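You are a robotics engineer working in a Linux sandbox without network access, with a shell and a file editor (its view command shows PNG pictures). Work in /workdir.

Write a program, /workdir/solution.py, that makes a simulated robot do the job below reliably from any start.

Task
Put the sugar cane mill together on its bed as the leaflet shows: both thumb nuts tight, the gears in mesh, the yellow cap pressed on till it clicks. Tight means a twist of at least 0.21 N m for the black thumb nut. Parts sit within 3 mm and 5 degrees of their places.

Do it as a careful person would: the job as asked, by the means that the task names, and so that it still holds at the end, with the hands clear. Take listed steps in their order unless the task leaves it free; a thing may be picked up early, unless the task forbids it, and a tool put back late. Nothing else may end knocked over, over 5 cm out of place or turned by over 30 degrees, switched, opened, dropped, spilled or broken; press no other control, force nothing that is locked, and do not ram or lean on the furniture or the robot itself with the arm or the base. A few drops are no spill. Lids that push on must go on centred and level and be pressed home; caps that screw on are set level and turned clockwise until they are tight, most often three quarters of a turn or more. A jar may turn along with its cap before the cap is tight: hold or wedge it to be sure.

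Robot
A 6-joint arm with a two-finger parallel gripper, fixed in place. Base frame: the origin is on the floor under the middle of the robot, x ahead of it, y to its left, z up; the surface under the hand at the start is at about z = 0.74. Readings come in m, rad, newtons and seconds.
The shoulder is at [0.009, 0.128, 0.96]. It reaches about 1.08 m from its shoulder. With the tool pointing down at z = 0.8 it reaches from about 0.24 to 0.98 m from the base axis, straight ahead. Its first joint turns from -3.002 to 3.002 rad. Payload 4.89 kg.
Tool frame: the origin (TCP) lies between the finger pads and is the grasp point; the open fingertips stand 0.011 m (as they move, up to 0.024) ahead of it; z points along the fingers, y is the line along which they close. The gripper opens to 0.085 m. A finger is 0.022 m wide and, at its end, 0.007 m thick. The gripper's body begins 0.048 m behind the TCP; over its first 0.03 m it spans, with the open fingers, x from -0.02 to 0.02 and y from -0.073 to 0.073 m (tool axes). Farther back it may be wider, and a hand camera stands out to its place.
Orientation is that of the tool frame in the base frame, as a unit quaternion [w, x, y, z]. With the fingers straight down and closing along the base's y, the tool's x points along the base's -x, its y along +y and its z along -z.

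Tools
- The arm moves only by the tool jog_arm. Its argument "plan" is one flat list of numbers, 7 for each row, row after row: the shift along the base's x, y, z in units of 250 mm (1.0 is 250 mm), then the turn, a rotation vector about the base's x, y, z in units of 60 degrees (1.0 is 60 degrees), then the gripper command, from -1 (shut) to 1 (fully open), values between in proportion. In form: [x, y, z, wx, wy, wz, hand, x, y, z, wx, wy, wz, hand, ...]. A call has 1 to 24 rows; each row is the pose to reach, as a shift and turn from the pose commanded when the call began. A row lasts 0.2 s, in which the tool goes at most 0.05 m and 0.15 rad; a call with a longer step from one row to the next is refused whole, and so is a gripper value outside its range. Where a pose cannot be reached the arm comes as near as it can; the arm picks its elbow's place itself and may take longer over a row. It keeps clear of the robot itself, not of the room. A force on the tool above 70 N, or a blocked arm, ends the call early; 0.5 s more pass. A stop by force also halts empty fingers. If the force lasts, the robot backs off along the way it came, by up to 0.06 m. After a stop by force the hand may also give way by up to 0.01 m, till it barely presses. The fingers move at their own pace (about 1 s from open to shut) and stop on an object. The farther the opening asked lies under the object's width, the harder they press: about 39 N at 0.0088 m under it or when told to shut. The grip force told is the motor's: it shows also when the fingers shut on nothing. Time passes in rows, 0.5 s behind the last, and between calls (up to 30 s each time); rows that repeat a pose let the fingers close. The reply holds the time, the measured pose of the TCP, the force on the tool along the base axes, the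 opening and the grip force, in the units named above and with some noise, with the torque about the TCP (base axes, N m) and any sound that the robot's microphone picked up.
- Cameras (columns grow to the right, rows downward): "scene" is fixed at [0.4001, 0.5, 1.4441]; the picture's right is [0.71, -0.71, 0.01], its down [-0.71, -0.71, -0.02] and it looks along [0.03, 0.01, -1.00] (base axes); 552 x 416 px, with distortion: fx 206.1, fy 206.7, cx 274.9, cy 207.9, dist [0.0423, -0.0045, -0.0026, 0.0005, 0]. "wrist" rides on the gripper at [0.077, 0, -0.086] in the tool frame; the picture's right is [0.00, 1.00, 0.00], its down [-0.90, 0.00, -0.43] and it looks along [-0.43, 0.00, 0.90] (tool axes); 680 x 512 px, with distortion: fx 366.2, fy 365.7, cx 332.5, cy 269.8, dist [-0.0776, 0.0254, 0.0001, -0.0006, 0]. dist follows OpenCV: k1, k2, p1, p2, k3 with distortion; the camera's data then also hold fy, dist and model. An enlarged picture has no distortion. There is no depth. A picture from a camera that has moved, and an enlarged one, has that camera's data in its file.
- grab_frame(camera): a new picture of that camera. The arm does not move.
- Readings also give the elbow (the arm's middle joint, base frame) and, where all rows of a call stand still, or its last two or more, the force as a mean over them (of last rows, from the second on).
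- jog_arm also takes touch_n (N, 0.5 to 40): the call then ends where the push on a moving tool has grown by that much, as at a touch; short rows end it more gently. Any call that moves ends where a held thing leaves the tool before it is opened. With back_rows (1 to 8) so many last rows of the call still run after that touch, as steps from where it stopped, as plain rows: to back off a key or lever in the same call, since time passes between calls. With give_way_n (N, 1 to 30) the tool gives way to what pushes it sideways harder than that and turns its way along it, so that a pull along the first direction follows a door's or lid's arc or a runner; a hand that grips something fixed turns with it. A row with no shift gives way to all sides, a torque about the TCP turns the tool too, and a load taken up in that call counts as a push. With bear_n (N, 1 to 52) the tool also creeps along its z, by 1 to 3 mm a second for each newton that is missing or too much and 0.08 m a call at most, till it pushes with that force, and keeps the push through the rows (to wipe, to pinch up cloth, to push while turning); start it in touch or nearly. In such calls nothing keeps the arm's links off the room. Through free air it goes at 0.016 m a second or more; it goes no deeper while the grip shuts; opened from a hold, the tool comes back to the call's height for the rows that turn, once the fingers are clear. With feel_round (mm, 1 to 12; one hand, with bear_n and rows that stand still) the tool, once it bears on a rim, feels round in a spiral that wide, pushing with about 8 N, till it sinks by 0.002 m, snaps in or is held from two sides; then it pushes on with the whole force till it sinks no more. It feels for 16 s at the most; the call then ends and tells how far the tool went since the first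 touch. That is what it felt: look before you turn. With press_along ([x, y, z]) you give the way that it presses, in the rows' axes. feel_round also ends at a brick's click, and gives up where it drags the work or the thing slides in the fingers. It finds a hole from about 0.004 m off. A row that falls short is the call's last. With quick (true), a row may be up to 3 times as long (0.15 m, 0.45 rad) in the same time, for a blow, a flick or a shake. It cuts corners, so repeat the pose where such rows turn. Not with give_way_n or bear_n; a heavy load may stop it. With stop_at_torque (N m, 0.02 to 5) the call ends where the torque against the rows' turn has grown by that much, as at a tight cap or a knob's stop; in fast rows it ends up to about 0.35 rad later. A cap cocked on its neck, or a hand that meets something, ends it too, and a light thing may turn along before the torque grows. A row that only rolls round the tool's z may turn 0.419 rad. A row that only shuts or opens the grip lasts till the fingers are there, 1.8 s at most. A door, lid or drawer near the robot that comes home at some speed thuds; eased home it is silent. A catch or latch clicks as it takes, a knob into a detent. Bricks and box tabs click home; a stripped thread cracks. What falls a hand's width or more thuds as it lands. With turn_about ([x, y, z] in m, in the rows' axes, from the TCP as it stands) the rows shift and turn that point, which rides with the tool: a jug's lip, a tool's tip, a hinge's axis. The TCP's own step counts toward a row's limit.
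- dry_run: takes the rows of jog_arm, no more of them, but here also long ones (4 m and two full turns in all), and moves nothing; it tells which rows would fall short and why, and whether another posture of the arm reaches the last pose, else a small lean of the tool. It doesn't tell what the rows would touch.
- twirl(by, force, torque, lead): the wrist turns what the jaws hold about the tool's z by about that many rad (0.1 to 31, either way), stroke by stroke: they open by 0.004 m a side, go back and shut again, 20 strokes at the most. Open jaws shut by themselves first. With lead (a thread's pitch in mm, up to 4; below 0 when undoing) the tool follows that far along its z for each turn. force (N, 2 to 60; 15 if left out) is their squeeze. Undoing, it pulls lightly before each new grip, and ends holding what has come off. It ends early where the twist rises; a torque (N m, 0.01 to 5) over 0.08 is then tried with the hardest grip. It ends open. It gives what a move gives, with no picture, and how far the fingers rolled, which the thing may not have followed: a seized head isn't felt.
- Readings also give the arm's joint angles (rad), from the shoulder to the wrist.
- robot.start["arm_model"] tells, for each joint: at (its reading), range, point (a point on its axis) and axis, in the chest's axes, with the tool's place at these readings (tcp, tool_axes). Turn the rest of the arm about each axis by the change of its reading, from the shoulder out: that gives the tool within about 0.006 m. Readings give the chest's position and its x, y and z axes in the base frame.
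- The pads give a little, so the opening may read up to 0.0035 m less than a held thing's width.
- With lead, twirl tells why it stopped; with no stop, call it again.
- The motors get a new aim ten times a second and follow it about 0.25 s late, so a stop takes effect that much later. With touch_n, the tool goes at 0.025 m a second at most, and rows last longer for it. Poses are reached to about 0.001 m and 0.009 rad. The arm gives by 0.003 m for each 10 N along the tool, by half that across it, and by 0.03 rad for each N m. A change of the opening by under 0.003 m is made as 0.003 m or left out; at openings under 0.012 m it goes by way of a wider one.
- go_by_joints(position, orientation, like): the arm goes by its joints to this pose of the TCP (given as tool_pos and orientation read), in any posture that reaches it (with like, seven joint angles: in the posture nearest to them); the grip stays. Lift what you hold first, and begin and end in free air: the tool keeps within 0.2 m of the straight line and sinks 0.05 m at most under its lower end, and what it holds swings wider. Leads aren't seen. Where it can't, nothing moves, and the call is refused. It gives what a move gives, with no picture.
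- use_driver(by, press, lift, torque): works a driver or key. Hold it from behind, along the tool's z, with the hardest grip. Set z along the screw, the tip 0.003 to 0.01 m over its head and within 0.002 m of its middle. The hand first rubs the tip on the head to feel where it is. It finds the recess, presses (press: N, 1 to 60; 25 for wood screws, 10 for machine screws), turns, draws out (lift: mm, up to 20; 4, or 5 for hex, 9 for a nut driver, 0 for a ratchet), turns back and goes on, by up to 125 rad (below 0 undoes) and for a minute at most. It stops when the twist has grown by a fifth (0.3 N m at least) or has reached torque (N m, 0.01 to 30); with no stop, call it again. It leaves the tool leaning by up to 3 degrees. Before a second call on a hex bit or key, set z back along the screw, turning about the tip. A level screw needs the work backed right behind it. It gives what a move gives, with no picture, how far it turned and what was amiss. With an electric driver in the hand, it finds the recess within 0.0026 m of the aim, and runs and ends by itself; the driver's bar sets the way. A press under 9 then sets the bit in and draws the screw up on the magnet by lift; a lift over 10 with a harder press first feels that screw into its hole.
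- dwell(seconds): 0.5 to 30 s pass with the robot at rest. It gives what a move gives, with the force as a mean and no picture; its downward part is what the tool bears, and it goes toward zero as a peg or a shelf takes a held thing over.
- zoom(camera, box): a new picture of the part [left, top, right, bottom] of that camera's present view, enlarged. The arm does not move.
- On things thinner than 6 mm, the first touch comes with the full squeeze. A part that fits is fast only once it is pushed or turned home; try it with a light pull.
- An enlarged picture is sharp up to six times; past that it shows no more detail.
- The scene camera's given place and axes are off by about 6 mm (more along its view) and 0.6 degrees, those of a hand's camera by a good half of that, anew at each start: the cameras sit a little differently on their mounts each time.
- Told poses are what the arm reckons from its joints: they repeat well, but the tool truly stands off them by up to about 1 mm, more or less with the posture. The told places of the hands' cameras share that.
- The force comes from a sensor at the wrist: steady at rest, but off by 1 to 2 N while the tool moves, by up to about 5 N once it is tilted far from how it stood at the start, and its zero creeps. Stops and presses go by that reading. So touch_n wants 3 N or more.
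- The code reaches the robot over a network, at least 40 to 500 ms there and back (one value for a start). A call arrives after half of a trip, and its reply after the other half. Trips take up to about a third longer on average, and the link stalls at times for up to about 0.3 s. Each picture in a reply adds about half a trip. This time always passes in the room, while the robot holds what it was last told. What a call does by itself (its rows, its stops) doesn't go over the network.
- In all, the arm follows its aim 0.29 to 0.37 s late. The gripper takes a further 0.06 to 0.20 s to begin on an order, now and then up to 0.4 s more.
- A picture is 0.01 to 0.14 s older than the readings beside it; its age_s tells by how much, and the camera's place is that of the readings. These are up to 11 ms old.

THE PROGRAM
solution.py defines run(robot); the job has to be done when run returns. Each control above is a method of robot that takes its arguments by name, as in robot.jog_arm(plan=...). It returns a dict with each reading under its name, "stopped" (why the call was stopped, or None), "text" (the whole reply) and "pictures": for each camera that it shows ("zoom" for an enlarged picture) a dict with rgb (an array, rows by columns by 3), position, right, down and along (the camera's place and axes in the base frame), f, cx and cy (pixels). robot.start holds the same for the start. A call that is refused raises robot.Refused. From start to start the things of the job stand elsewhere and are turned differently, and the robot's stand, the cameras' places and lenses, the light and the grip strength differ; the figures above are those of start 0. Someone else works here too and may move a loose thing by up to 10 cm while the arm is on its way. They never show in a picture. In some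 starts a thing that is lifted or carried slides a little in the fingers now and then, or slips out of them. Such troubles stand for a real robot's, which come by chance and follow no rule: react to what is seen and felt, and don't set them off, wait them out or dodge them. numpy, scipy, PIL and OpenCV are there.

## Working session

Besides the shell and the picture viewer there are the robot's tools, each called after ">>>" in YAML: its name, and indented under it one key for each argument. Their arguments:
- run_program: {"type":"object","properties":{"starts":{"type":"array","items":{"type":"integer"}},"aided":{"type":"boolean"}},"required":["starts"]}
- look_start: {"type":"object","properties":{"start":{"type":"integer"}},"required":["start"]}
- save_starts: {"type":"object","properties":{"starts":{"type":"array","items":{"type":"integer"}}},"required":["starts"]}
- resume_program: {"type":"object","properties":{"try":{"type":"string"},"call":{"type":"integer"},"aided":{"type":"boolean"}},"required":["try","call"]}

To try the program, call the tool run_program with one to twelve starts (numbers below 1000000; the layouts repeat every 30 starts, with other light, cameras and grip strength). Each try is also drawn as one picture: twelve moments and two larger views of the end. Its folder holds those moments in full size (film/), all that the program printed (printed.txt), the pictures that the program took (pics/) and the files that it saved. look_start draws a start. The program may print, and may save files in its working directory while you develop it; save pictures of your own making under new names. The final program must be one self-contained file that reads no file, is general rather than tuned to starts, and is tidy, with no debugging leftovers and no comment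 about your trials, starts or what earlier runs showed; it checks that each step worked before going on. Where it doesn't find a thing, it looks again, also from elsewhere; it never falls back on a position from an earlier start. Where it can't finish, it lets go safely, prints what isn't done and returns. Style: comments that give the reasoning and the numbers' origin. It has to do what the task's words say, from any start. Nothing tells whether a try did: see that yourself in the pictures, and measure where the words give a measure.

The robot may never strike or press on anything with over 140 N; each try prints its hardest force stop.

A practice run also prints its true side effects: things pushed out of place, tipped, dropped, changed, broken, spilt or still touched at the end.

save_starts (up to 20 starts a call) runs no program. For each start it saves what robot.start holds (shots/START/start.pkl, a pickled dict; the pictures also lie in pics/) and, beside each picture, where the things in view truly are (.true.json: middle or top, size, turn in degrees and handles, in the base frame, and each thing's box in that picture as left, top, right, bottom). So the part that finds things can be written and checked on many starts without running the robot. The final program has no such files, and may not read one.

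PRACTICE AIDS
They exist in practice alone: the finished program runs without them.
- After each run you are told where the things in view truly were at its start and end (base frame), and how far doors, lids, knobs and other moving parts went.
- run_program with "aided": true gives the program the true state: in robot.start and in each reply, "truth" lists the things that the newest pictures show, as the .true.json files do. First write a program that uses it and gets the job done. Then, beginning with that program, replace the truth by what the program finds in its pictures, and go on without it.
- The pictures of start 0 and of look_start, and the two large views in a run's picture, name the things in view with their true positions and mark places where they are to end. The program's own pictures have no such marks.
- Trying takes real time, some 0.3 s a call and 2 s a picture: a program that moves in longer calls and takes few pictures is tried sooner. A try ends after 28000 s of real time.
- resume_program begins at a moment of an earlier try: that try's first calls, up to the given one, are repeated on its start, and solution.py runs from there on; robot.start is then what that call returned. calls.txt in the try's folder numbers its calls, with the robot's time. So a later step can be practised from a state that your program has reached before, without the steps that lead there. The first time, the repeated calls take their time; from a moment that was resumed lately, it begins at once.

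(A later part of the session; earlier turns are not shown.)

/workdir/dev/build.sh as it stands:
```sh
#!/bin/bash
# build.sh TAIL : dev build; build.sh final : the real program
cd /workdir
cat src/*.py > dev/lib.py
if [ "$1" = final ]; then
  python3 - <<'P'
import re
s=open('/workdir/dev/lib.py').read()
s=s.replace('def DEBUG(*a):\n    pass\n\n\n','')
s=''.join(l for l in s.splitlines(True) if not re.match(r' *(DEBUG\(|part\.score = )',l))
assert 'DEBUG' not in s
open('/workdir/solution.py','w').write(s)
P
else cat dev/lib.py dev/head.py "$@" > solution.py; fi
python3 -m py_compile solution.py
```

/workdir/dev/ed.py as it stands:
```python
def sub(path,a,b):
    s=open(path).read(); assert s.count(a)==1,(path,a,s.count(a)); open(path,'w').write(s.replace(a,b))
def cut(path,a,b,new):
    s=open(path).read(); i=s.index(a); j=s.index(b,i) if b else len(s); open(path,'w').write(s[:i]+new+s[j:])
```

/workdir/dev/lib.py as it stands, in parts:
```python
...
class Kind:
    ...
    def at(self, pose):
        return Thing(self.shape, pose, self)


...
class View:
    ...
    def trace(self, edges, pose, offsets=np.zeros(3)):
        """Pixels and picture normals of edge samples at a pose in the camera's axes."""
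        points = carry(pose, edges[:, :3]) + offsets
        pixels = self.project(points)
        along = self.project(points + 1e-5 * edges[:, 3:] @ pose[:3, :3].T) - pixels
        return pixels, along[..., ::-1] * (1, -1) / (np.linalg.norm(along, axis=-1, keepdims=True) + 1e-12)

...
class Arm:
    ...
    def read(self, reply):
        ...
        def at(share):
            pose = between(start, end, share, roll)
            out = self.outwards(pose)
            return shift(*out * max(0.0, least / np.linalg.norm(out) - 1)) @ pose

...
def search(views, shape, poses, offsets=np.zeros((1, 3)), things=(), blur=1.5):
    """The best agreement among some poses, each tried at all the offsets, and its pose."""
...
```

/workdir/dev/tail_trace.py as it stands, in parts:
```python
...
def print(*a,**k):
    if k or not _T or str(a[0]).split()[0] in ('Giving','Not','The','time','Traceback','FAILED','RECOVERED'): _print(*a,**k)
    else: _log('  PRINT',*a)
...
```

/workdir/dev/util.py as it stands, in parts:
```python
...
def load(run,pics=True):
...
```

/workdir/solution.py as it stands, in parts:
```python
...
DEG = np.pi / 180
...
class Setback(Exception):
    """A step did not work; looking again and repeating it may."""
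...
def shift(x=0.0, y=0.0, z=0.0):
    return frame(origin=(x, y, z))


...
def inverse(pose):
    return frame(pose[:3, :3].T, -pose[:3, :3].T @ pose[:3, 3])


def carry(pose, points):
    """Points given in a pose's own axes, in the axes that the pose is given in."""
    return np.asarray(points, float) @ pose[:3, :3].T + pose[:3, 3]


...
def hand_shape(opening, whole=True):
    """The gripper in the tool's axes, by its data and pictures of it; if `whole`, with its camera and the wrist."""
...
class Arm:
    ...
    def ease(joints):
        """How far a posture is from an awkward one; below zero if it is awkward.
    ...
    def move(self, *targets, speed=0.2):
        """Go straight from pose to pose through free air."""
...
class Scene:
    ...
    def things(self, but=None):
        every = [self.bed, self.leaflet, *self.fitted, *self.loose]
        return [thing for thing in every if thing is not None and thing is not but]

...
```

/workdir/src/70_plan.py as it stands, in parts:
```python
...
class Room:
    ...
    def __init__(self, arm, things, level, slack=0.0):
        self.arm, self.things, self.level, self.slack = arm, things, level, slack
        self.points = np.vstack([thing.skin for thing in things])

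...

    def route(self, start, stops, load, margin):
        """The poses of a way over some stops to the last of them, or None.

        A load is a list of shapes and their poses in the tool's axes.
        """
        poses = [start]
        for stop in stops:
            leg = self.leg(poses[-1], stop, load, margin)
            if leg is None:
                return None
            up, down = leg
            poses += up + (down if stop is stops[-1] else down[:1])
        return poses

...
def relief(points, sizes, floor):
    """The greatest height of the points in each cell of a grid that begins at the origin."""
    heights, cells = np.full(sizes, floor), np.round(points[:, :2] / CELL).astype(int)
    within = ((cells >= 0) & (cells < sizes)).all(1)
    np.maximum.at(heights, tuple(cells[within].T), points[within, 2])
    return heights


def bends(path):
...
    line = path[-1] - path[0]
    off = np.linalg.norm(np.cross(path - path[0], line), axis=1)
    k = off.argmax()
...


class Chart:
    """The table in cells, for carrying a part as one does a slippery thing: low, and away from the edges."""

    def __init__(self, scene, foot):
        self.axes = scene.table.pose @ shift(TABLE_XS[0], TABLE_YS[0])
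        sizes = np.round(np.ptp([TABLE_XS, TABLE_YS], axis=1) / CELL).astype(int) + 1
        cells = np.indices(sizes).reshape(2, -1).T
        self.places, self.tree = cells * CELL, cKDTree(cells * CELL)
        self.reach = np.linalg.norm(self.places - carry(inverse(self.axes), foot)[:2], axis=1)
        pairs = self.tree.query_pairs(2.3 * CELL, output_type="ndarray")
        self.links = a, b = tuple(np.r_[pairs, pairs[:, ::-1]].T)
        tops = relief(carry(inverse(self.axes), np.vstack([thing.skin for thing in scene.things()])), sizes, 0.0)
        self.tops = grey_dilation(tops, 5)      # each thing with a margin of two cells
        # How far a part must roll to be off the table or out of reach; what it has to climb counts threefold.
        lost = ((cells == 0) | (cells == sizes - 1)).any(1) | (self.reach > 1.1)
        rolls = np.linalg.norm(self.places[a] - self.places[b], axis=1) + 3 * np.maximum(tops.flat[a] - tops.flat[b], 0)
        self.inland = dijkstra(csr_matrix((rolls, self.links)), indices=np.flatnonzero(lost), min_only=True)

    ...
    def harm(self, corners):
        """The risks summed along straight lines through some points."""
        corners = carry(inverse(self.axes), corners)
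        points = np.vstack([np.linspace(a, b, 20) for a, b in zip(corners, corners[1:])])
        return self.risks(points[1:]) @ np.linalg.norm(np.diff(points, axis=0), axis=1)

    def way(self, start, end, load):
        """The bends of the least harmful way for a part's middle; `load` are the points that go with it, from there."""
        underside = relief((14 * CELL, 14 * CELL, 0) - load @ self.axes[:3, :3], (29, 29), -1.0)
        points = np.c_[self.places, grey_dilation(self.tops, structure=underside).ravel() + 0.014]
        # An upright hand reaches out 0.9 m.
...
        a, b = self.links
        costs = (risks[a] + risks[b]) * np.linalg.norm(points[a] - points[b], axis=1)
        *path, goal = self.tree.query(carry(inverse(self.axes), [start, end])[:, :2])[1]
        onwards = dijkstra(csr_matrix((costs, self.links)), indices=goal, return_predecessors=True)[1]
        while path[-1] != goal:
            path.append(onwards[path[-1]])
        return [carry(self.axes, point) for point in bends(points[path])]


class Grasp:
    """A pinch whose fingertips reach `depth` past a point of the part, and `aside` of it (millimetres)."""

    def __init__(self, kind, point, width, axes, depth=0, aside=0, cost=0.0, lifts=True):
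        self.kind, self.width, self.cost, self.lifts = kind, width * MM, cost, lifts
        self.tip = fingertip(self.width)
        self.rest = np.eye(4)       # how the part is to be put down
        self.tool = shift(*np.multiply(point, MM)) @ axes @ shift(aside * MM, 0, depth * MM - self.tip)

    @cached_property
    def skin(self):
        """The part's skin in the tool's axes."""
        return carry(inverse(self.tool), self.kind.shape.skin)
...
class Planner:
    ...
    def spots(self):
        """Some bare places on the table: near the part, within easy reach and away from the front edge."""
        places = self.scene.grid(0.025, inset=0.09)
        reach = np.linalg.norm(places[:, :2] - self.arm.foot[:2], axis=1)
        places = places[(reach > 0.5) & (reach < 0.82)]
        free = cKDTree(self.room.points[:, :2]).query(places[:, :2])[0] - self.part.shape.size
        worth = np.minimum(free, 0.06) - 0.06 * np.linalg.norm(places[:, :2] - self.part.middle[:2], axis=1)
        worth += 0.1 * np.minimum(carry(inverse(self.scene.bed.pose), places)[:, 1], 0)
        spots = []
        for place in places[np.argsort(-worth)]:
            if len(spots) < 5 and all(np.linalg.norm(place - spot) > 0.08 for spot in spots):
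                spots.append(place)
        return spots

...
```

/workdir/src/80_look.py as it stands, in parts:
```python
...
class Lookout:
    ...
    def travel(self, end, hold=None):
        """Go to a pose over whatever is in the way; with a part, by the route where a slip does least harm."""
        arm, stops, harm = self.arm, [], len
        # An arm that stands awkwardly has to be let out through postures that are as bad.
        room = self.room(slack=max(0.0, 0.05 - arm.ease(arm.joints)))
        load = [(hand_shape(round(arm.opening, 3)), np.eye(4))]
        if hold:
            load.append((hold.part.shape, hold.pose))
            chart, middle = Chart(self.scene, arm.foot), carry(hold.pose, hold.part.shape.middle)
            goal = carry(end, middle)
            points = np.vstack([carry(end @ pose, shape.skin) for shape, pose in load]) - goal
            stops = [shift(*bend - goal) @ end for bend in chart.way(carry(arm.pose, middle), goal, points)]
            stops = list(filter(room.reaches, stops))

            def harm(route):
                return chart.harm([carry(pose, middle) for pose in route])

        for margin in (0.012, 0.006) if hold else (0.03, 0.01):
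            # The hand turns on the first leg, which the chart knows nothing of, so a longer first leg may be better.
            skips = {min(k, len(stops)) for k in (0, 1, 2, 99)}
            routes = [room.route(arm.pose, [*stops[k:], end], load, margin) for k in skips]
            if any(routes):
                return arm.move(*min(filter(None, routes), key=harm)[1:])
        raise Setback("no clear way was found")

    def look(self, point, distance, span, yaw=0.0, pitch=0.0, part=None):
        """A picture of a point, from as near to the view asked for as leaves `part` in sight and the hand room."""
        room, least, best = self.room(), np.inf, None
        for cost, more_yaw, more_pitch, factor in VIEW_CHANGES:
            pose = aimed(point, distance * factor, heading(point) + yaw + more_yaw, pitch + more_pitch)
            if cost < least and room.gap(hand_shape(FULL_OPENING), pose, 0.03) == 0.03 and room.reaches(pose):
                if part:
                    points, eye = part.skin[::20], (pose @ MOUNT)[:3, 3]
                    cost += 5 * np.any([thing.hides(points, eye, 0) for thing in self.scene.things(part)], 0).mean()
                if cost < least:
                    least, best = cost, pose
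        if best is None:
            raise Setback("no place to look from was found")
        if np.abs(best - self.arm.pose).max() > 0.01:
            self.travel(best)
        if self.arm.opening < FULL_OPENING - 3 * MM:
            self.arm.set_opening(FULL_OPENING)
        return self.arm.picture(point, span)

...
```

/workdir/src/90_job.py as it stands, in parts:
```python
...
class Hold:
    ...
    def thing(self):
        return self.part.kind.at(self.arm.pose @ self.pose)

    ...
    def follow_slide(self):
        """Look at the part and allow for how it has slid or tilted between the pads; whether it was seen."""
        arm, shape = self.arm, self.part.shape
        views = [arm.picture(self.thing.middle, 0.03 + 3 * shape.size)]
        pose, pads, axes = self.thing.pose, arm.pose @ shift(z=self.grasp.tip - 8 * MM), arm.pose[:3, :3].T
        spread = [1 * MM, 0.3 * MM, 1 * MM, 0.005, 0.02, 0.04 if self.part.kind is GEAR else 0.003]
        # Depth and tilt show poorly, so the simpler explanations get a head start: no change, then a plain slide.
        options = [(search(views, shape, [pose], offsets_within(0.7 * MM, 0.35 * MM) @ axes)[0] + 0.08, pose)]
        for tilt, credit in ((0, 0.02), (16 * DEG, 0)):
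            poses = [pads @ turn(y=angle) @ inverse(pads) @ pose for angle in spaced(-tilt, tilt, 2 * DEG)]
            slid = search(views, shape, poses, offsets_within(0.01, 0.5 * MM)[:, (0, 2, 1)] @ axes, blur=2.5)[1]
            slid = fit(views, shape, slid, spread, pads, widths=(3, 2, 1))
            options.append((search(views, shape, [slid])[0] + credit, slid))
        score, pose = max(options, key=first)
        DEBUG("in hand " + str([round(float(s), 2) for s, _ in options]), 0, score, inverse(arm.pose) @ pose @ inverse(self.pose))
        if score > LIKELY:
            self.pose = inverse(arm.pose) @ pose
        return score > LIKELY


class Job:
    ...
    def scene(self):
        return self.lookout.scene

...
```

View /tmp/a.png

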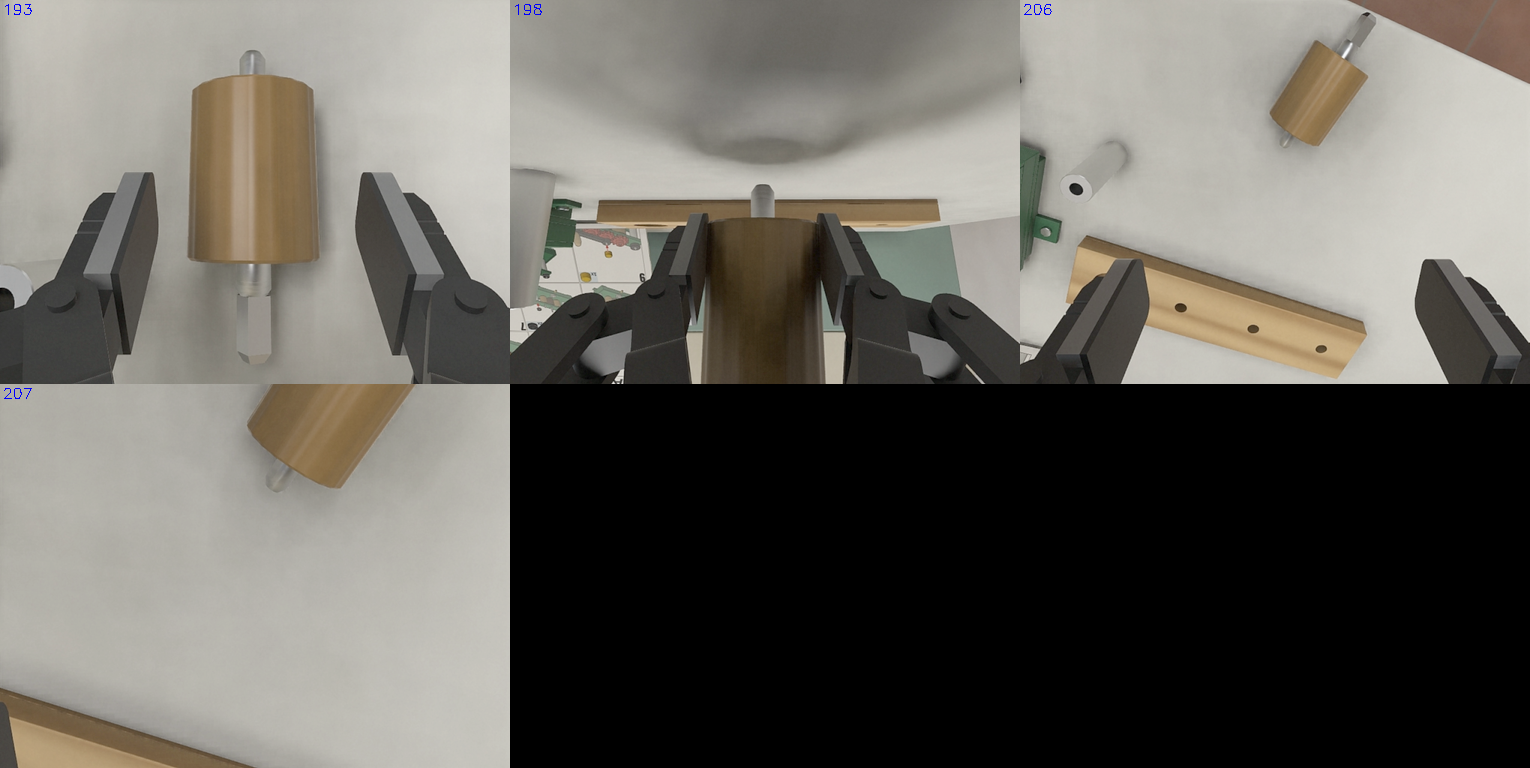

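```bash
cd /workdir && cat > dev/t_inhand.py <<'E'
import re,glob,numpy as np
for f in sorted(glob.glob('/workdir/runs/0*/trace.txt')):
    L=open(f).read().splitlines(); kind=None
    for i,l in enumerate(L):
        m=re.search(r'\] take <(.*?) at.*lean (\d+) w (\d+)',l)
        if m: kind=m.groups()
        m=re.search(r'\[ *(\d+) +\d+\] +in hand \[(.*?)\] ([\d.]+) \[(.*?)\]',l)
        if m:
            s=np.array(m.group(2).split(','),float)
            if s.argmax()>0 or s[0]-s[1:].max()<0.02 or s.max()<0.5:
                nxt=[re.sub(r'\[ *\d+ +\d+\] +','',x) for x in L[i+2:i+6] if 'touch' in x or 'lower' in x or 'go_at' in x]
                print(f[14:-10],m.group(1),kind,s,m.group(4),'|',' ; '.join(nxt)[:150])
E
python3 dev/t_inhand.py | cut -c1-260
```

```text
015_start0 51 ('crank', '0', '16') [0.79 0.75 0.78]  0.3  0.2  0.   0.1 -0.1  0.1 | touch after 0.4 of 12.3 at 3.0 N
015_start0 108 ('bush', '0', '28') [0.92 0.91 0.89] -0.1 -0.2 -0.  -0.  -0.   0.  | touch after 16.0 of 19.2 at 3 N ; lower -> (True, array([ 0. , -0.3,  0.7, -0.1,  0.2, -0.3])) ; go_at bush 
015_start0 144 ('bush', '0', '28') [0.9  0.89 0.87]  0.2 -0.1 -0.3  0.1  0.   0.1 | touch after 15.6 of 18.7 at 3 N ; lower -> (True, array([-0.7,  0.4,  0.6,  0.4, -0.3, -0.1])) ; go_at king roller 
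015_start0 261 ('pillar', '0', '22') [0.46 0.77 0.75]  0.2 -0.   3.4  0.  -1.   0.1 | touch after 104.0 of 106.9 at 3 N ; lower -> (True, array([ 0.1, -0.2,  0.4,  0.4,  0.1,  0.4])) ; go_at pillar 
015_start0 302 ('top plate', '0', '44') [0.52 0.65 0.63]  0.3 -0.1  3.5  0.1  0.   0.  | touch after 59.2 of 62.1 at 3 N ; lower -> (True, array([-0.1, -0.4,  0.4,  0.5,  0.2, -0.3])) ; go_at thumb nut 
015_start0 321 ('thumb nut', '0', '30') [0.19 0.72 0.7 ]  0.3  0.1 -3.1  0.1 -1.3  0.1 | touch after 16.1 of 18.8 at 3 N ; lower -> (True, array([ 0.6,  0.2,  7.7, -0.1,  0.1, -0. ]))
015_start10 105 ('bush', '0', '28') [0.9  0.9  0.88] -0.1 -0.1  0.  -0.  -0.1  0.  | touch after 16.3 of 18.3 at 3 N ; lower -> (True, array([ 0.2, -0.2, -0.5,  0.1, -0.1, -0. ])) ; go_at bush 
015_start10 320 ('thumb nut', '0', '30') [0.83 0.81 0.79]  0.1 -0.1 -0.1 -0.1 -0.  -0.1 | touch after 16.2 of 19.0 at 3 N ; lower -> (True, array([-0.7,  0.2,  7.8,  0.1, -0.1,  0.1]))
015_start17 255 ('pillar', '0', '22') [0.73 0.72 0.7 ]  0.1 -0.1 -0.2  0.1  0.1  0.2 | touch after 23.7 of 106.9 at 3 N ; touch after 0.1 of 83.2 at 6 N ; touch after 0.1 of 3.3 at 4 N ; lower -> (True, array([ 0.3, -0.3,  0.8, -0.1,  0.
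015_start17 418 ('crank', '0', '16') [0.72 0.77 0.74]  0.4 -0.1 -2.   0.2  2.2  0.2 | touch after 22.5 of 29.1 at 3 N ; touch after 1.1 of 6.5 at 6 N ; lower -> (True, array([ 0.9, -0.4,  2.7, -0.1, -0.7, -0.2]))
015_start4 69 ('cap', '0', '22') [0.7  0.68 0.66] 0.2 0.2 0.  0.  0.  0.  | touch after 5.3 of 12.7 at 3.0 N
015_start4 135 ('bush', '0', '28') [0.87 0.88 0.86]  0.2  0.   0.1 -0.  -1.5 -0.1 | touch after 16.9 of 19.2 at 3 N ; lower -> (True, array([-0.4,  0.4, -0.2,  0.3, -0. ,  0.3])) ; go_at bush 
015_start4 171 ('bush', '0', '28') [0.84 0.86 0.84]  0.3 -0.1  0.4 -0.2 -1.2 -0.1 | touch after 17.0 of 18.7 at 3 N ; lower -> (True, array([ 0.4,  0.1, -0.8,  0. , -0.1, -0.1])) ; go_at king roller 
015_start4 192 ('king roller', '51', '46') [0.44 0.71 0.68] -3.8  0.2  3.8  0.3 -2.9 -0.1 | touch after 4.1 of 11.3 at 3.0 N ; go_at king roller 
015_start4 267 ('side roller', '0', '8') [0.61 0.69 0.67]  1.2  0.   3.9  0.  -0.5 -0.1 | touch after 19.0 of 23.1 at 3 N ; lower -> (True, array([-0.2,  0. ,  1.6,  0.3,  0.1, -0.3])) ; go_at pillar 
015_start4 378 ('pillar', '0', '22') [0.58 0.78 0.76]  0.1 -0.   2.7 -0.1  0.  -0.1 | touch after 103.9 of 106.6 at 3 N ; lower -> (True, array([ 0.3,  0.6,  0.2,  0.1, -0.4,  0.1])) ; go_at pillar 
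016_start2 204 ('pillar', '10', '22') [0.48 0.44 0.32] -0.2 -0.   0.3 -0.   0.1  0.  | touch after 3.5 of 12.0 at 3.0 N
016_start2 228 ('pillar', '10', '22') [0.49 0.43 0.38]  0.1  0.   0.  -0.1  0.  -0.  | touch after 3.9 of 12.1 at 3.0 N
016_start2 252 ('pillar', '10', '22') [0.46 0.41 0.35]  0.1  0.  -0.2 -0.   0.1 -0.1 | touch after 3.1 of 11.5 at 3.0 N
016_start2 276 ('pillar', '10', '22') [0.48 0.43 0.35]  0.2 -0.1 -0.  -0.   0.1 -0.1 | touch after 4.1 of 12.6 at 3.0 N
016_start2 348 ('pillar', '10', '22') [0.48 0.42 0.35]  0.3  0.1 -0.4 -0.   0.  -0.1 | touch after 3.2 of 11.9 at 3.0 N
016_start2 372 ('pillar', '10', '22') [0.49 0.42 0.33] -0.   0.3  0.1 -0.   0.1  0.  | touch after 4.8 of 12.7 at 3.0 N
016_start8 143 ('thumb nut', '24', '30') [0.15 0.68 0.66] -2.8 -0.   2.5  0.5 -2.  -0.2 | 
018_start31 92 ('bush', '0', '28') [0.9  0.9  0.88] 0.3 0.2 0.1 0.  0.1 0.  | touch after 16.4 of 19.0 at 3 N ; lower -> (True, array([ 0.1, -0.1,  0.1,  0. , -0.1,  0.2])) ; go_at bush 
018_start31 110 ('bush', '0', '28') [0.87 0.87 0.86]  0.2  0.1  0.8  0.1 -1.3 -0.  | touch after 16.4 of 18.6 at 3 N ; lower -> (True, array([ 0.6,  0.4, -0.3,  0.1,  0.1,  0. ])) ; go_at bush 
018_start31 128 ('bush', '0', '28') [0.87 0.87 0.85] -0.2  0.1  0.6  0.2 -1.4  0.1 | touch after 5.7 of 18.5 at 3 N ; lower -> (True, array([ 0.1,  0.3, -0.5,  0.1,  0.1,  0.4])) ; go_at king roller 
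018_start36 91 ('bush', '0', '28') [0.92 0.91 0.89]  0.3  0.4 -0.1 -0.1 -0.  -0.  | touch after 15.7 of 18.2 at 3 N ; lower -> (True, array([ 0.2, -0.2,  0. , -0. , -0. ,  0.1])) ; go_at bush 
018_start39 170 ('bush', '0', '28') [0.95 0.93 0.91] -0.   0.5 -0.1 -0.  -0.1 -0.1 | touch after 6.4 of 19.2 at 3 N ; lower -> (True, array([-0.6,  0.1,  0.3,  0.1, -0.1, -0.2])) ; go_at king roller 
019_start37 129 ('bush', '0', '28') [0.92 0.91 0.89] -0.2  0.3  0.   0.1 -0.   0.  | touch after 16.4 of 18.9 at 3 N ; lower -> (True, array([-0.2, -0.1, -0. ,  0.3,  0.1, -0.2])) ; go_at king roller 
019_start37 353 ('thumb nut', '0', '30') [0.82 0.8  0.77]  0.1 -0.  -0.1 -0.  -0.  -0.  | touch after 16.0 of 18.8 at 3 N ; lower -> (True, array([-0.3, -0.2,  7.8,  0.1, -0.1,  0.1]))
019_start37 625 ('gear', '4', '24') [0.75 0.74 0.72]  0.1  0.1 -0.2 -0.   0.   0.  | touch after 3.5 of 12.0 at 3.0 N ; go_at gear 
019_start38 84 ('bush', '0', '28') [0.95 0.93 0.91] -0.  -0.2  0.1  0.  -0.1  0.  | touch after 15.1 of 18.1 at 3 N ; lower -> (True, array([-0.3, -0. ,  0.5,  0.4,  0.1, -0.3])) ; go_at bush 
019_start41 180 ('bush', '0', '28') [0.9  0.89 0.87] -0.1  0.4  0.1  0.1  0.  -0.1 | touch after 16.8 of 19.0 at 3 N ; lower -> (True, array([ 0.3,  0.1, -0.3, -0. ,  0.1, -0.1])) ; go_at king roller 
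019_start42 85 ('bush', '0', '28') [0.92 0.91 0.89] -0.1  0.1  0.1 -0.  -0.1 -0.  | touch after 5.8 of 18.9 at 3 N ; lower -> (True, array([-0.2, -0.2,  0.5, -0. ,  0.1,  0. ])) ; go_at bush 
019_start42 104 ('bush', '0', '28') [0.9  0.89 0.87]  0.2  0.1  0.  -0.  -0.1 -0.1 | touch after 16.2 of 19.1 at 3 N ; lower -> (True, array([ 0.1, -0.1,  0.4, -0.1,  0. ,  0. ])) ; go_at bush 
019_start42 122 ('bush', '0', '28') [0.94 0.92 0.9 ] -0.1  0.2 -0.1 -0.  -0.1 -0.1 | touch after 15.9 of 18.5 at 3 N ; lower -> (True, array([-0.5, -0.2,  0.1,  0.4,  0. ,  0.4])) ; go_at king roller 
019_start42 258 ('pillar', '0', '22') [0.2  0.47 0.46]  0.9 -0.3  9.2 -0.7 -0.3 -0.  | touch after 0.0 of 107.1 at 3 N ; touch after 0.0 of 107.1 at 6 N ; touch after 22.6 of 27.2 at 4 N ; touch after 0.0 of 4.6 at 6 N
019_start42 310 ('pillar', '40', '22') [0.9  0.85 0.9 ]  0.4 -0.2 -0.   0.1 -0.1 -0.  | touch after 3.3 of 12.3 at 3.0 N ; go_at pillar 
020_start14 92 ('bush', '0', '28') [0.95 0.93 0.91]  0.   0.1 -0.1 -0.1 -0.   0.  | touch after 16.6 of 18.6 at 3 N ; lower -> (True, array([ 0. , -0.3, -0.5, -0.2,  0.2,  0.3])) ; go_at bush 
020_start14 130 ('bush', '0', '28') [0.92 0.91 0.89]  0.3  0.4  0.1  0.1  0.1 -0.1 | touch after 16.4 of 18.6 at 3 N ; lower -> (True, array([-0. , -0. , -0.3,  0.1,  0. , -0.4])) ; go_at king roller 
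020_start46 619 ('crank', '0', '16') [0.74 0.78 0.76] -0.   0.2 -1.4  0.2  2.1  0.1 | touch after 16.6 of 29.0 at 3 N ; touch after 6.5 of 12.4 at 6 N ; lower -> (True, array([ 1.4, -0. ,  3.1, -0.1, -0.6,  0.3]))
020_start5 79 ('bush', '0', '28') [0.85 0.86 0.84]  0.3  0.1 -0.1  0.1 -1.5 -0.  | touch after 15.3 of 17.9 at 3 N ; lower -> (True, array([ 0.6, -0.2,  0.1, -0.4, -0.2, -0.3])) ; go_at bush 
020_start5 97 ('bush', '0', '28') [0.81 0.83 0.81]  0.1  0.  -0.4 -0.1 -1.4  0.1 | touch after 15.9 of 18.4 at 3 N ; lower -> (True, array([ 0.6,  0.3,  0. ,  0.1, -0.2, -0.1])) ; go_at bush 
020_start5 144 ('king roller', '30', '46') [0.44 0.35 0.48] -0.1 -1.  -2.4  0.4 -6.3 -0.2 | touch after 3.8 of 13.4 at 3.0 N ; go_at king roller 
020_start5 167 ('king roller', '40', '46') [0.69 0.68 0.6 ] 0.4 0.2 0.1 0.2 0.  0.1 | touch after 3.3 of 11.8 at 3.0 N ; go_at king roller 
020_start9 112 ('bush', '0', '28') [0.93 0.92 0.9 ]  0.1 -0.2 -0.1 -0.   0.1 -0.  | touch after 6.1 of 18.8 at 3 N ; touch after 9.9 of 12.7 at 6 N ; lower -> (True, array([-0.3, -0.2,  0.3, -0.1,  0.1,  0.3]))
020_start9 175 ('bush', '0', '28') [0.95 0.93 0.91]  0.  -0.1 -0.3  0.1 -0.  -0.  | touch after 16.3 of 19.2 at 3 N ; lower -> (True, array([-0.2,  0.5,  0.4, -0. , -0.2,  0.3])) ; go_at king roller 
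020_start9 617 ('cap', '0', '22') [0.73 0.73 0.71] -0.3  0.  -1.   0.1  1.4 -0.  | touch after 12.4 of 15.2 at 3 N ; lower -> (True, array([-0.2, -0.4,  1.3, -0.2,  0.1, -0.1]))
021_start33 68 ('bush', '0', '28') [0.94 0.92 0.9 ]  0.1  0.3 -0.3  0.1 -0.   0.1 | touch after 15.2 of 18.6 at 3 N ; lower -> (True, array([ 0. ,  0. ,  0.9,  0.1, -0. ,  0. ]))
021_start33 87 ('bush', '0', '28') [0.92 0.91 0.89] -0.2  0.1 -0.2  0.  -0.  -0.1 | touch after 16.5 of 19.4 at 3 N ; lower -> (True, array([-0.6,  0.5,  0.4,  0.2, -0.1,  0.1]))
021_start43 95 ('bush', '0', '28') [0.94 0.92 0.9 ] -0.1  0.   0.1  0.   0.   0.1 | touch after 15.5 of 18.4 at 3 N ; lower -> (True, array([-0. ,  0.3,  0.4, -0.1,  0.1, -0.1]))
021_start43 221 ('side roller', '0', '8') [0.45 0.48 0.72]  2.6 -0.5 -6.8  0.4 -3.2  0.  | touch after 14.3 of 22.1 at 3 N ; touch after 0.2 of 7.8 at 6 N ; lower -> (True, array([-0.1, -0.1,  5.2, -0. , -0.1,  0. ]))
021_start45 414 ('crank', '0', '16') [0.77 0.77 0.75] -0.2 -0.2 -0.2  0.1 -0.1 -0.  | touch after 26.2 of 29.1 at 3 N ; lower -> (True, array([ 0. ,  0.6,  0.4, -0.1,  0.3,  0.1]))
021_start48 306 ('top plate', '0', '44') [0.56 0.7  0.71] -0.3  0.   4.6  0.  -0.1  0.1 | touch after 58.3 of 60.7 at 3 N ; lower -> (True, array([ 0.1, -0.1, -0.1, -0. , -0.1,  0.1]))
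022_start33 87 ('bush', '0', '28') [0.92 0.91 0.89]  0.  0. -0. -0.  0. -0. | touch after 5.8 of 18.8 at 3 N ; lower -> (True, array([ 0.2,  0.2, -0.1,  0.3, -0.2,  0.1]))
022_start33 198 ('side roller', '42', '46') [0.65 0.59 0.66] -5.6  0.2  9.8 -0.   6.1 -0.  | touch after 7.2 of 11.9 at 3.0 N ; go_at side roller 
022_start33 339 ('thumb nut', '0', '30') [0.64 0.81 0.79] -0.4  0.1  2.5  0.1 -0.9 -0.  | touch after 3.0 of 18.8 at 3 N ; touch after 0.1 of 15.8 at 6 N ; touch after 0.1 of 2.2 at 4 N
022_start43 69 ('bush', '0', '28') [0.94 0.92 0.9 ]  0. -0.  0. -0. -0. -0. | touch after 15.1 of 18.0 at 3 N ; lower -> (True, array([ 0.3, -0.6,  0.4, -0.2,  0.3,  0.2]))
022_start45 67 ('bush', '0', '28') [0.91 0.91 0.89] -0. -0. -0. -0.  0. -0. | touch after 16.7 of 19.1 at 3 N ; lower -> (True, array([-0.1, -0. , -0.1,  0.4, -0.1, -0. ]))
022_start45 381 ('gear', '0', '24') [0.12 0.74 0.72] -0.3 -0.   6.7  0.1  0.9  0.4 | touch after 49.1 of 51.2 at 3 N ; lower -> (True, array([ 0.1,  0.3, -0.4, -0.2, -0.2,  0. ]))
022_start45 441 ('crank', '0', '16') [0.76 0.77 0.75]  1.5 -0.2 -2.4  0.1  1.1 -0.1 | touch after 24.6 of 29.5 at 3 N ; touch after 0.1 of 4.7 at 6 N ; lower -> (True, array([ 0.2,  0.4,  2.1,  0. , -0.2, -0.1]))
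022_start49 56 ('crank', '0', '22') [0.72 0.87 0.85] -3.3 -1.   6.3 -0.5  2.6  0.5 | touch after 7.7 of 11.6 at 3.0 N ; go_at strainer 
022_start49 94 ('bush', '0', '28') [0.91 0.92 0.9 ] -0.   0.1  0.4 -0.1 -1.6 -0.  | touch after 7.0 of 18.5 at 3 N ; lower -> (True, array([ 0.8,  0.6, -0.6,  0.2, -0.1,  0.2]))
022_start49 139 ('bush', '0', '28') [0.89 0.9  0.88] -0.4  0.   1.  -0.3 -1.6 -0.  | lower -> (True, array([-0.2,  0.3, -1. ,  0.1, -0.2,  0. ])) ; go_at bush 
022_start49 158 ('bush', '0', '28') [0.9  0.9  0.88]  0.  0.  0.  0.  0. -0. | touch after 16.5 of 18.5 at 3 N ; lower -> (True, array([-0.1,  0.2, -0.5,  0.1,  0. ,  0. ]))
022_start49 523 ('gear', '0', '24') [0.1  0.73 0.71]  0.2  0.   5.7 -0.1  0.7 -0.5 | touch after 25.7 of 27.5 at 3 N ; lower -> (True, array([-0.1, -0.7, -0.7, -0. , -0.1,  0.3]))
```

```bash
cd /workdir && cat > /tmp/e6.py <<'E'
import sys; sys.path.insert(0,'/workdir/dev')
from ed import *
P='/workdir/src/70_plan.py'; L='/workdir/src/80_look.py'; J='/workdir/src/90_job.py'
sub(J,'for tilt, credit in ((0, 0.02), (16 * DEG, 0)):','for tilt, doubt in ((0, 0.02), (16 * DEG, 0.08)):')
sub(J,'[slid])[0] + credit, slid)','[slid])[0] - doubt, slid)')
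sub(P,'worth += 0.1 * np.minimum','worth += 0.2 * np.minimum')
sub(P,'''    def route(self, start, stops, load, margin):
        """The poses of a way over some stops to the last of them, or None.
''','''    def route(self, stops, load, margin):
        """The poses of a way from where the tool is, over some stops to the last of them; or None.
''')
sub(P,'        poses = [start]\n','        poses = [self.arm.pose]\n')
sub(P,'''    def __init__(self, scene, foot):
        self.axes = scene''','''    def __init__(self, scene, room):
        self.room, self.axes = room, scene''')
sub(P,'carry(inverse(self.axes), foot)[:2]','carry(inverse(self.axes), room.arm.foot)[:2]')
sub(P,'np.vstack([thing.skin for thing in scene.things()])), sizes, 0.0)','room.points), sizes, 0.0)')
sub(P,'''        return [carry(self.axes, point) for point in bends(points[path])]
''','''        return [carry(self.axes, point) for point in bends(points[path])]

    def route(self, end, load, margin):
        """The least harmful clear route for a load whose last item is the part, or None."""
        room, (part, held) = self.room, load[-1]
        middle = carry(held, part.middle)
        goal = carry(end, middle)
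        points = np.vstack([carry(end @ pose, shape.skin) for shape, pose in load]) - goal
        stops = [shift(*bend - goal) @ end for bend in self.way(carry(room.arm.pose, middle), goal, points)]
        stops = list(filter(room.reaches, stops))
        # The hand turns on the first leg, which the chart knows nothing of, so leaving out stops may be better.
        routes = [room.route([*stops[k:], end], load, margin) for k in range(len(stops) + 1) if not 2 < k < len(stops)]
        return min(filter(None, routes), default=None,
                   key=lambda route: self.harm([carry(pose, middle) for pose in route]))
''')
sub(P,'''        underside = relief(''','''        # The height that the load needs over each cell, with 14 mm to spare; it spans 14 cells each way at most.
        underside = relief(''')
cut(L,'        arm, stops, harm = self.arm','    def look(self','''        # An arm that stands awkwardly has to be let out through postures that are as bad.
        room = self.room(slack=max(0.0, 0.05 - self.arm.ease(self.arm.joints)))
        hand = hand_shape(round(self.arm.opening, 3)), np.eye(4)
        for margin in (0.012, 0.006) if hold else (0.03, 0.01):
            if hold:
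                route = Chart(self.scene, room).route(end, [hand, (hold.part.shape, hold.pose)], margin)
            else:
                route = room.route([end], [hand], margin)
            if route:
                return self.arm.move(*route[1:])
        raise Setback("no clear way was found")

''')
E
python3 /tmp/e6.py && dev/build.sh final && awk 'length>120' solution.py; python3 -m pyflakes solution.py 2>&1 | head; wc -l solution.py; sed -n '/^def relief/,/^class Grasp/p' solution.py; cd dev && (timeout 500 python3 t_plan.py 0 4 19 3 > /tmp/pa.txt 2>&1 & timeout 500 python3 t_plan.py 10 16 13 6 > /tmp/pb.txt 2>&1; wait); grep -v ": fitted" /tmp/pa.txt /tmp/pb.txt | cut -c1-190
```

```text
python3.13: No module named pyflakes
2242 solution.py
def relief(points, sizes, floor):
    """The greatest height of the points in each cell of a grid that begins at the origin."""
    heights, cells = np.full(sizes, floor), np.round(points[:, :2] / CELL).astype(int)
    within = ((cells >= 0) & (cells < sizes)).all(1)
    np.maximum.at(heights, tuple(cells[within].T), points[within, 2])
    return heights


def bends(path):
    """The points between a path's ends that straight lines need in order to keep within 15 mm of it."""
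    line = path[-1] - path[0]
    off = np.linalg.norm(np.cross(path - path[0], line), axis=1)
    k = off.argmax()
    return [] if off[k] <= 0.015 * np.linalg.norm(line) else [*bends(path[:k + 1]), path[k], *bends(path[k:])]


class Chart:
    """The table in cells, for carrying a part as one does a slippery thing: low, and away from the edges."""

    def __init__(self, scene, room):
        self.room, self.axes = room, scene.table.pose @ shift(TABLE_XS[0], TABLE_YS[0])
        sizes = np.round(np.ptp([TABLE_XS, TABLE_YS], axis=1) / CELL).astype(int) + 1
        cells = np.indices(sizes).reshape(2, -1).T
        self.places, self.tree = cells * CELL, cKDTree(cells * CELL)
        self.reach = np.linalg.norm(self.places - carry(inverse(self.axes), room.arm.foot)[:2], axis=1)
        pairs = self.tree.query_pairs(2.3 * CELL, output_type="ndarray")
        self.links = a, b = tuple(np.r_[pairs, pairs[:, ::-1]].T)
        tops = relief(carry(inverse(self.axes), room.points), sizes, 0.0)
        self.tops = grey_dilation(tops, 5)      # each thing with a margin of two cells
        # How far a part must roll to be off the table or out of reach; what it has to climb counts threefold.
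        lost = ((cells == 0) | (cells == sizes - 1)).any(1) | (self.reach > 1.1)
        rolls = np.linalg.norm(self.places[a] - self.places[b], axis=1) + 3 * np.maximum(tops.flat[a] - tops.flat[b], 0)
        self.inland = dijkstra(csr_matrix((rolls, self.links)), indices=np.flatnonzero(lost), min_only=True)

    def risks(self, points):
        """How bad a slip would be with a part's middle at these points, given in the chart's axes.

        Any slip is a nuisance, and more so over tall things that the part may lodge in. Far worse, it may bounce
        and roll about as far as it fell, and a third of all directions lead to the nearest edge.
        """
        cell, fall = self.tree.query(points[:, :2])[1], points[:, 2]
        return 1 + 30 * self.tops.flat[cell] + 33 * fall ** 2 / (fall ** 2 + self.inland[cell] ** 2)

    def harm(self, corners):
        """The risks summed along straight lines through some points."""
        corners = carry(inverse(self.axes), corners)
        points = np.vstack([np.linspace(a, b, 20) for a, b in zip(corners, corners[1:])])
        return self.risks(points[1:]) @ np.linalg.norm(np.diff(points, axis=0), axis=1)

    def way(self, start, end, load):
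        """The bends of the least harmful way for a part's middle; `load` are the points that go with it, from there."""
        # The height that the load needs over each cell, with 14 mm to spare; it spans 14 cells each way at most.
        underside = relief((14 * CELL, 14 * CELL, 0) - load @ self.axes[:3, :3], (29, 29), -1.0)
        points = np.c_[self.places, grey_dilation(self.tops, structure=underside).ravel() + 0.014]
        # An upright hand reaches out 0.9 m.
        risks = self.risks(points) + 20 * ((self.reach < NEAREST) | (self.reach > 0.89))
        a, b = self.links
        costs = (risks[a] + risks[b]) * np.linalg.norm(points[a] - points[b], axis=1)
        *path, goal = self.tree.query(carry(inverse(self.axes), [start, end])[:, :2])[1]
        onwards = dijkstra(csr_matrix((costs, self.links)), indices=goal, return_predecessors=True)[1]
        while path[-1] != goal:
            path.append(onwards[path[-1]])
        return [carry(self.axes, point) for point in bends(points[path])]

    def route(self, end, load, margin):
        """The least harmful clear route for a load whose last item is the part, or None."""
        room, (part, held) = self.room, load[-1]
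        middle = carry(held, part.middle)
        goal = carry(end, middle)
        points = np.vstack([carry(end @ pose, shape.skin) for shape, pose in load]) - goal
        stops = [shift(*bend - goal) @ end for bend in self.way(carry(room.arm.pose, middle), goal, points)]
        stops = list(filter(room.reaches, stops))
        # The hand turns on the first leg, which the chart knows nothing of, so leaving out stops may be better.
        routes = [room.route([*stops[k:], end], load, margin) for k in range(len(stops) + 1) if not 2 < k < len(stops)]
        return min(filter(None, routes), default=None,
                   key=lambda route: self.harm([carry(pose, middle) for pose in route]))


class Grasp:
/tmp/pa.txt:== start 0
/tmp/pa.txt:    stage side roller worth 4.7 lean 5->40 w 46 slide 0 [202, 71]
/tmp/pa.txt:    stage crank worth 5.2 lean 0->0 w 16 slide 50 [88, 78, 78, 59, 60, 63, 75, 43]
/tmp/pa.txt:    stage king roller worth 5.3 lean 20->20 w 46 slide 0 [133, 112, 100]
/tmp/pa.txt:    stage side roller worth 5.8 lean 10->10 w 46 slide 0 [94, 116, 128, 96]
/tmp/pa.txt:    stage thumb nut worth 5.3 lean 20->20 w 30 slide 0 [52, 43]
/tmp/pa.txt:   total 57 routing 36
/tmp/pa.txt:== start 4
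/tmp/pa.txt:    stage crank worth -2.8 lean 30->30 w 22 slide 135 DRAG
/tmp/pa.txt:    stage cap worth 6.0 lean 0->0 w 22 slide 0 [75, 63, 56, 68, 42]
/tmp/pa.txt:    stage crank worth 5.5 lean 10->10 w 16 slide 0 [76, 109, 109, 82, 85, 55, 55, 43]
/tmp/pa.txt:    stage king roller worth 2.7 lean 50->40 w 46 slide 0 [62, 85]
/tmp/pa.txt:    stage side roller worth 5.8 lean 10->10 w 46 slide 0 [93, 96]
/tmp/pa.txt:    stage pillar worth 5.3 lean 20->20 w 22 slide 0 [94, 73, 61]
/tmp/pa.txt:    stage pillar worth 5.8 lean 10->10 w 22 slide 0 [97, 143, 83, 64]
/tmp/pa.txt:    stage top plate worth 4.5 lean 30->30 w 44 slide 0 [88, 100, 70, 64, 63, 87, 80, 84, 80, 41, 41, 41, 41, 41, 42]
/tmp/pa.txt:   total 79 routing 40
/tmp/pa.txt:== start 19
/tmp/pa.txt:    stage crank worth 2.2 lean 0->0 w 22 slide 105 [98, 91, 91, 60, 71, 64, 53]
/tmp/pa.txt:    stage side roller worth 5.8 lean 10->10 w 46 slide 0 lying [64, 62, 62, 42, 43]
/tmp/pa.txt:    stage side roller worth 2.7 lean 50->40 w 46 slide 0 [50, 71]
/tmp/pa.txt:    stage side roller worth 5.3 lean 20->20 w 46 slide 0 [153, 165, 96]
/tmp/pa.txt:    stage pillar worth 5.8 lean 10->10 w 22 slide 0 [90, 92, 93]
/tmp/pa.txt:    stage pillar worth 5.3 lean 20->20 w 22 slide 0 [94, 73, 61]
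/tmp/pa.txt:   total 57 routing 33
/tmp/pa.txt:== start 3
/tmp/pa.txt:   total 31 routing 29
/tmp/pb.txt:== start 10
/tmp/pb.txt:    stage crank worth 4.2 lean 0->0 w 16 slide 60 [52, 43]
/tmp/pb.txt:    stage side roller worth 2.7 lean 40->50 w 46 slide 0 [51, 82, 70]
/tmp/pb.txt:    stage side roller worth 5.3 lean 20->20 w 46 slide 0 [91, 94, 70]
/tmp/pb.txt:    stage top plate worth 3.4 lean 40->40 w 44 slide 0 [39, 53, 89, 65, 61, 61, 41, 42]
/tmp/pb.txt:   total 65 routing 46
/tmp/pb.txt:== start 16
/tmp/pb.txt:    stage strainer worth 3.1 lean 40->40 w 38 slide 0 [80, 46, 47]
/tmp/pb.txt:    stage king roller worth 4.1 lean 18->10 w 46 slide 0 lying [70, 67, 50]
/tmp/pb.txt:    stage king roller worth 2.7 lean 40->50 w 46 slide 0 [51, 96, 84]
/tmp/pb.txt:    stage side roller worth 5.9 lean 5->10 w 46 slide 0 lying [60, 57, 69, 61, 42, 43]
/tmp/pb.txt:    stage side roller worth 2.7 lean 40->50 w 46 slide 0 [51, 70]
/tmp/pb.txt:    fit top plate worth 5.4 lean 0->0 w 44 slide 25 [48, 38, 126, 194, 198]
/tmp/pb.txt:   total 59 routing 38
/tmp/pb.txt:== start 13
/tmp/pb.txt:    stage bush worth 4.5 lean 30->30 w 28 slide 0 [53, 63, 63, 45]
/tmp/pb.txt:    stage king roller worth 5.3 lean 20->20 w 46 slide 0 [109, 130, 100]
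/tmp/pb.txt:    stage pillar worth 4.5 lean 30->30 w 22 slide 0 [69, 79, 79, 60]
/tmp/pb.txt:   total 57 routing 31
/tmp/pb.txt:== start 6
/tmp/pb.txt:    stage crank worth 2.4 lean 0->0 w 22 slide 90 [98, 91, 103, 65, 52, 52, 53]
/tmp/pb.txt:    stage pillar worth 5.3 lean 20->20 w 22 slide 0 [70, 92, 60, 61]
/tmp/pb.txt:   total 54 routing 40
```

```bash
cd /workdir && wc -l solution.py && python -c "import ast;ast.parse(open('solution.py').read())" && ls runs 2>/dev/null | tail -20; ls
```

```text
2242 solution.py
018_start31
018_start35
018_start36
018_start39
019_start37
019_start38
019_start41
019_start42
020_start14
020_start46
020_start5
020_start9
021_start33
021_start43
021_start45
021_start48
022_start33
022_start43
022_start45
022_start49
__pycache__
dev
pics
runs
shots
solution.py
src
start0
```

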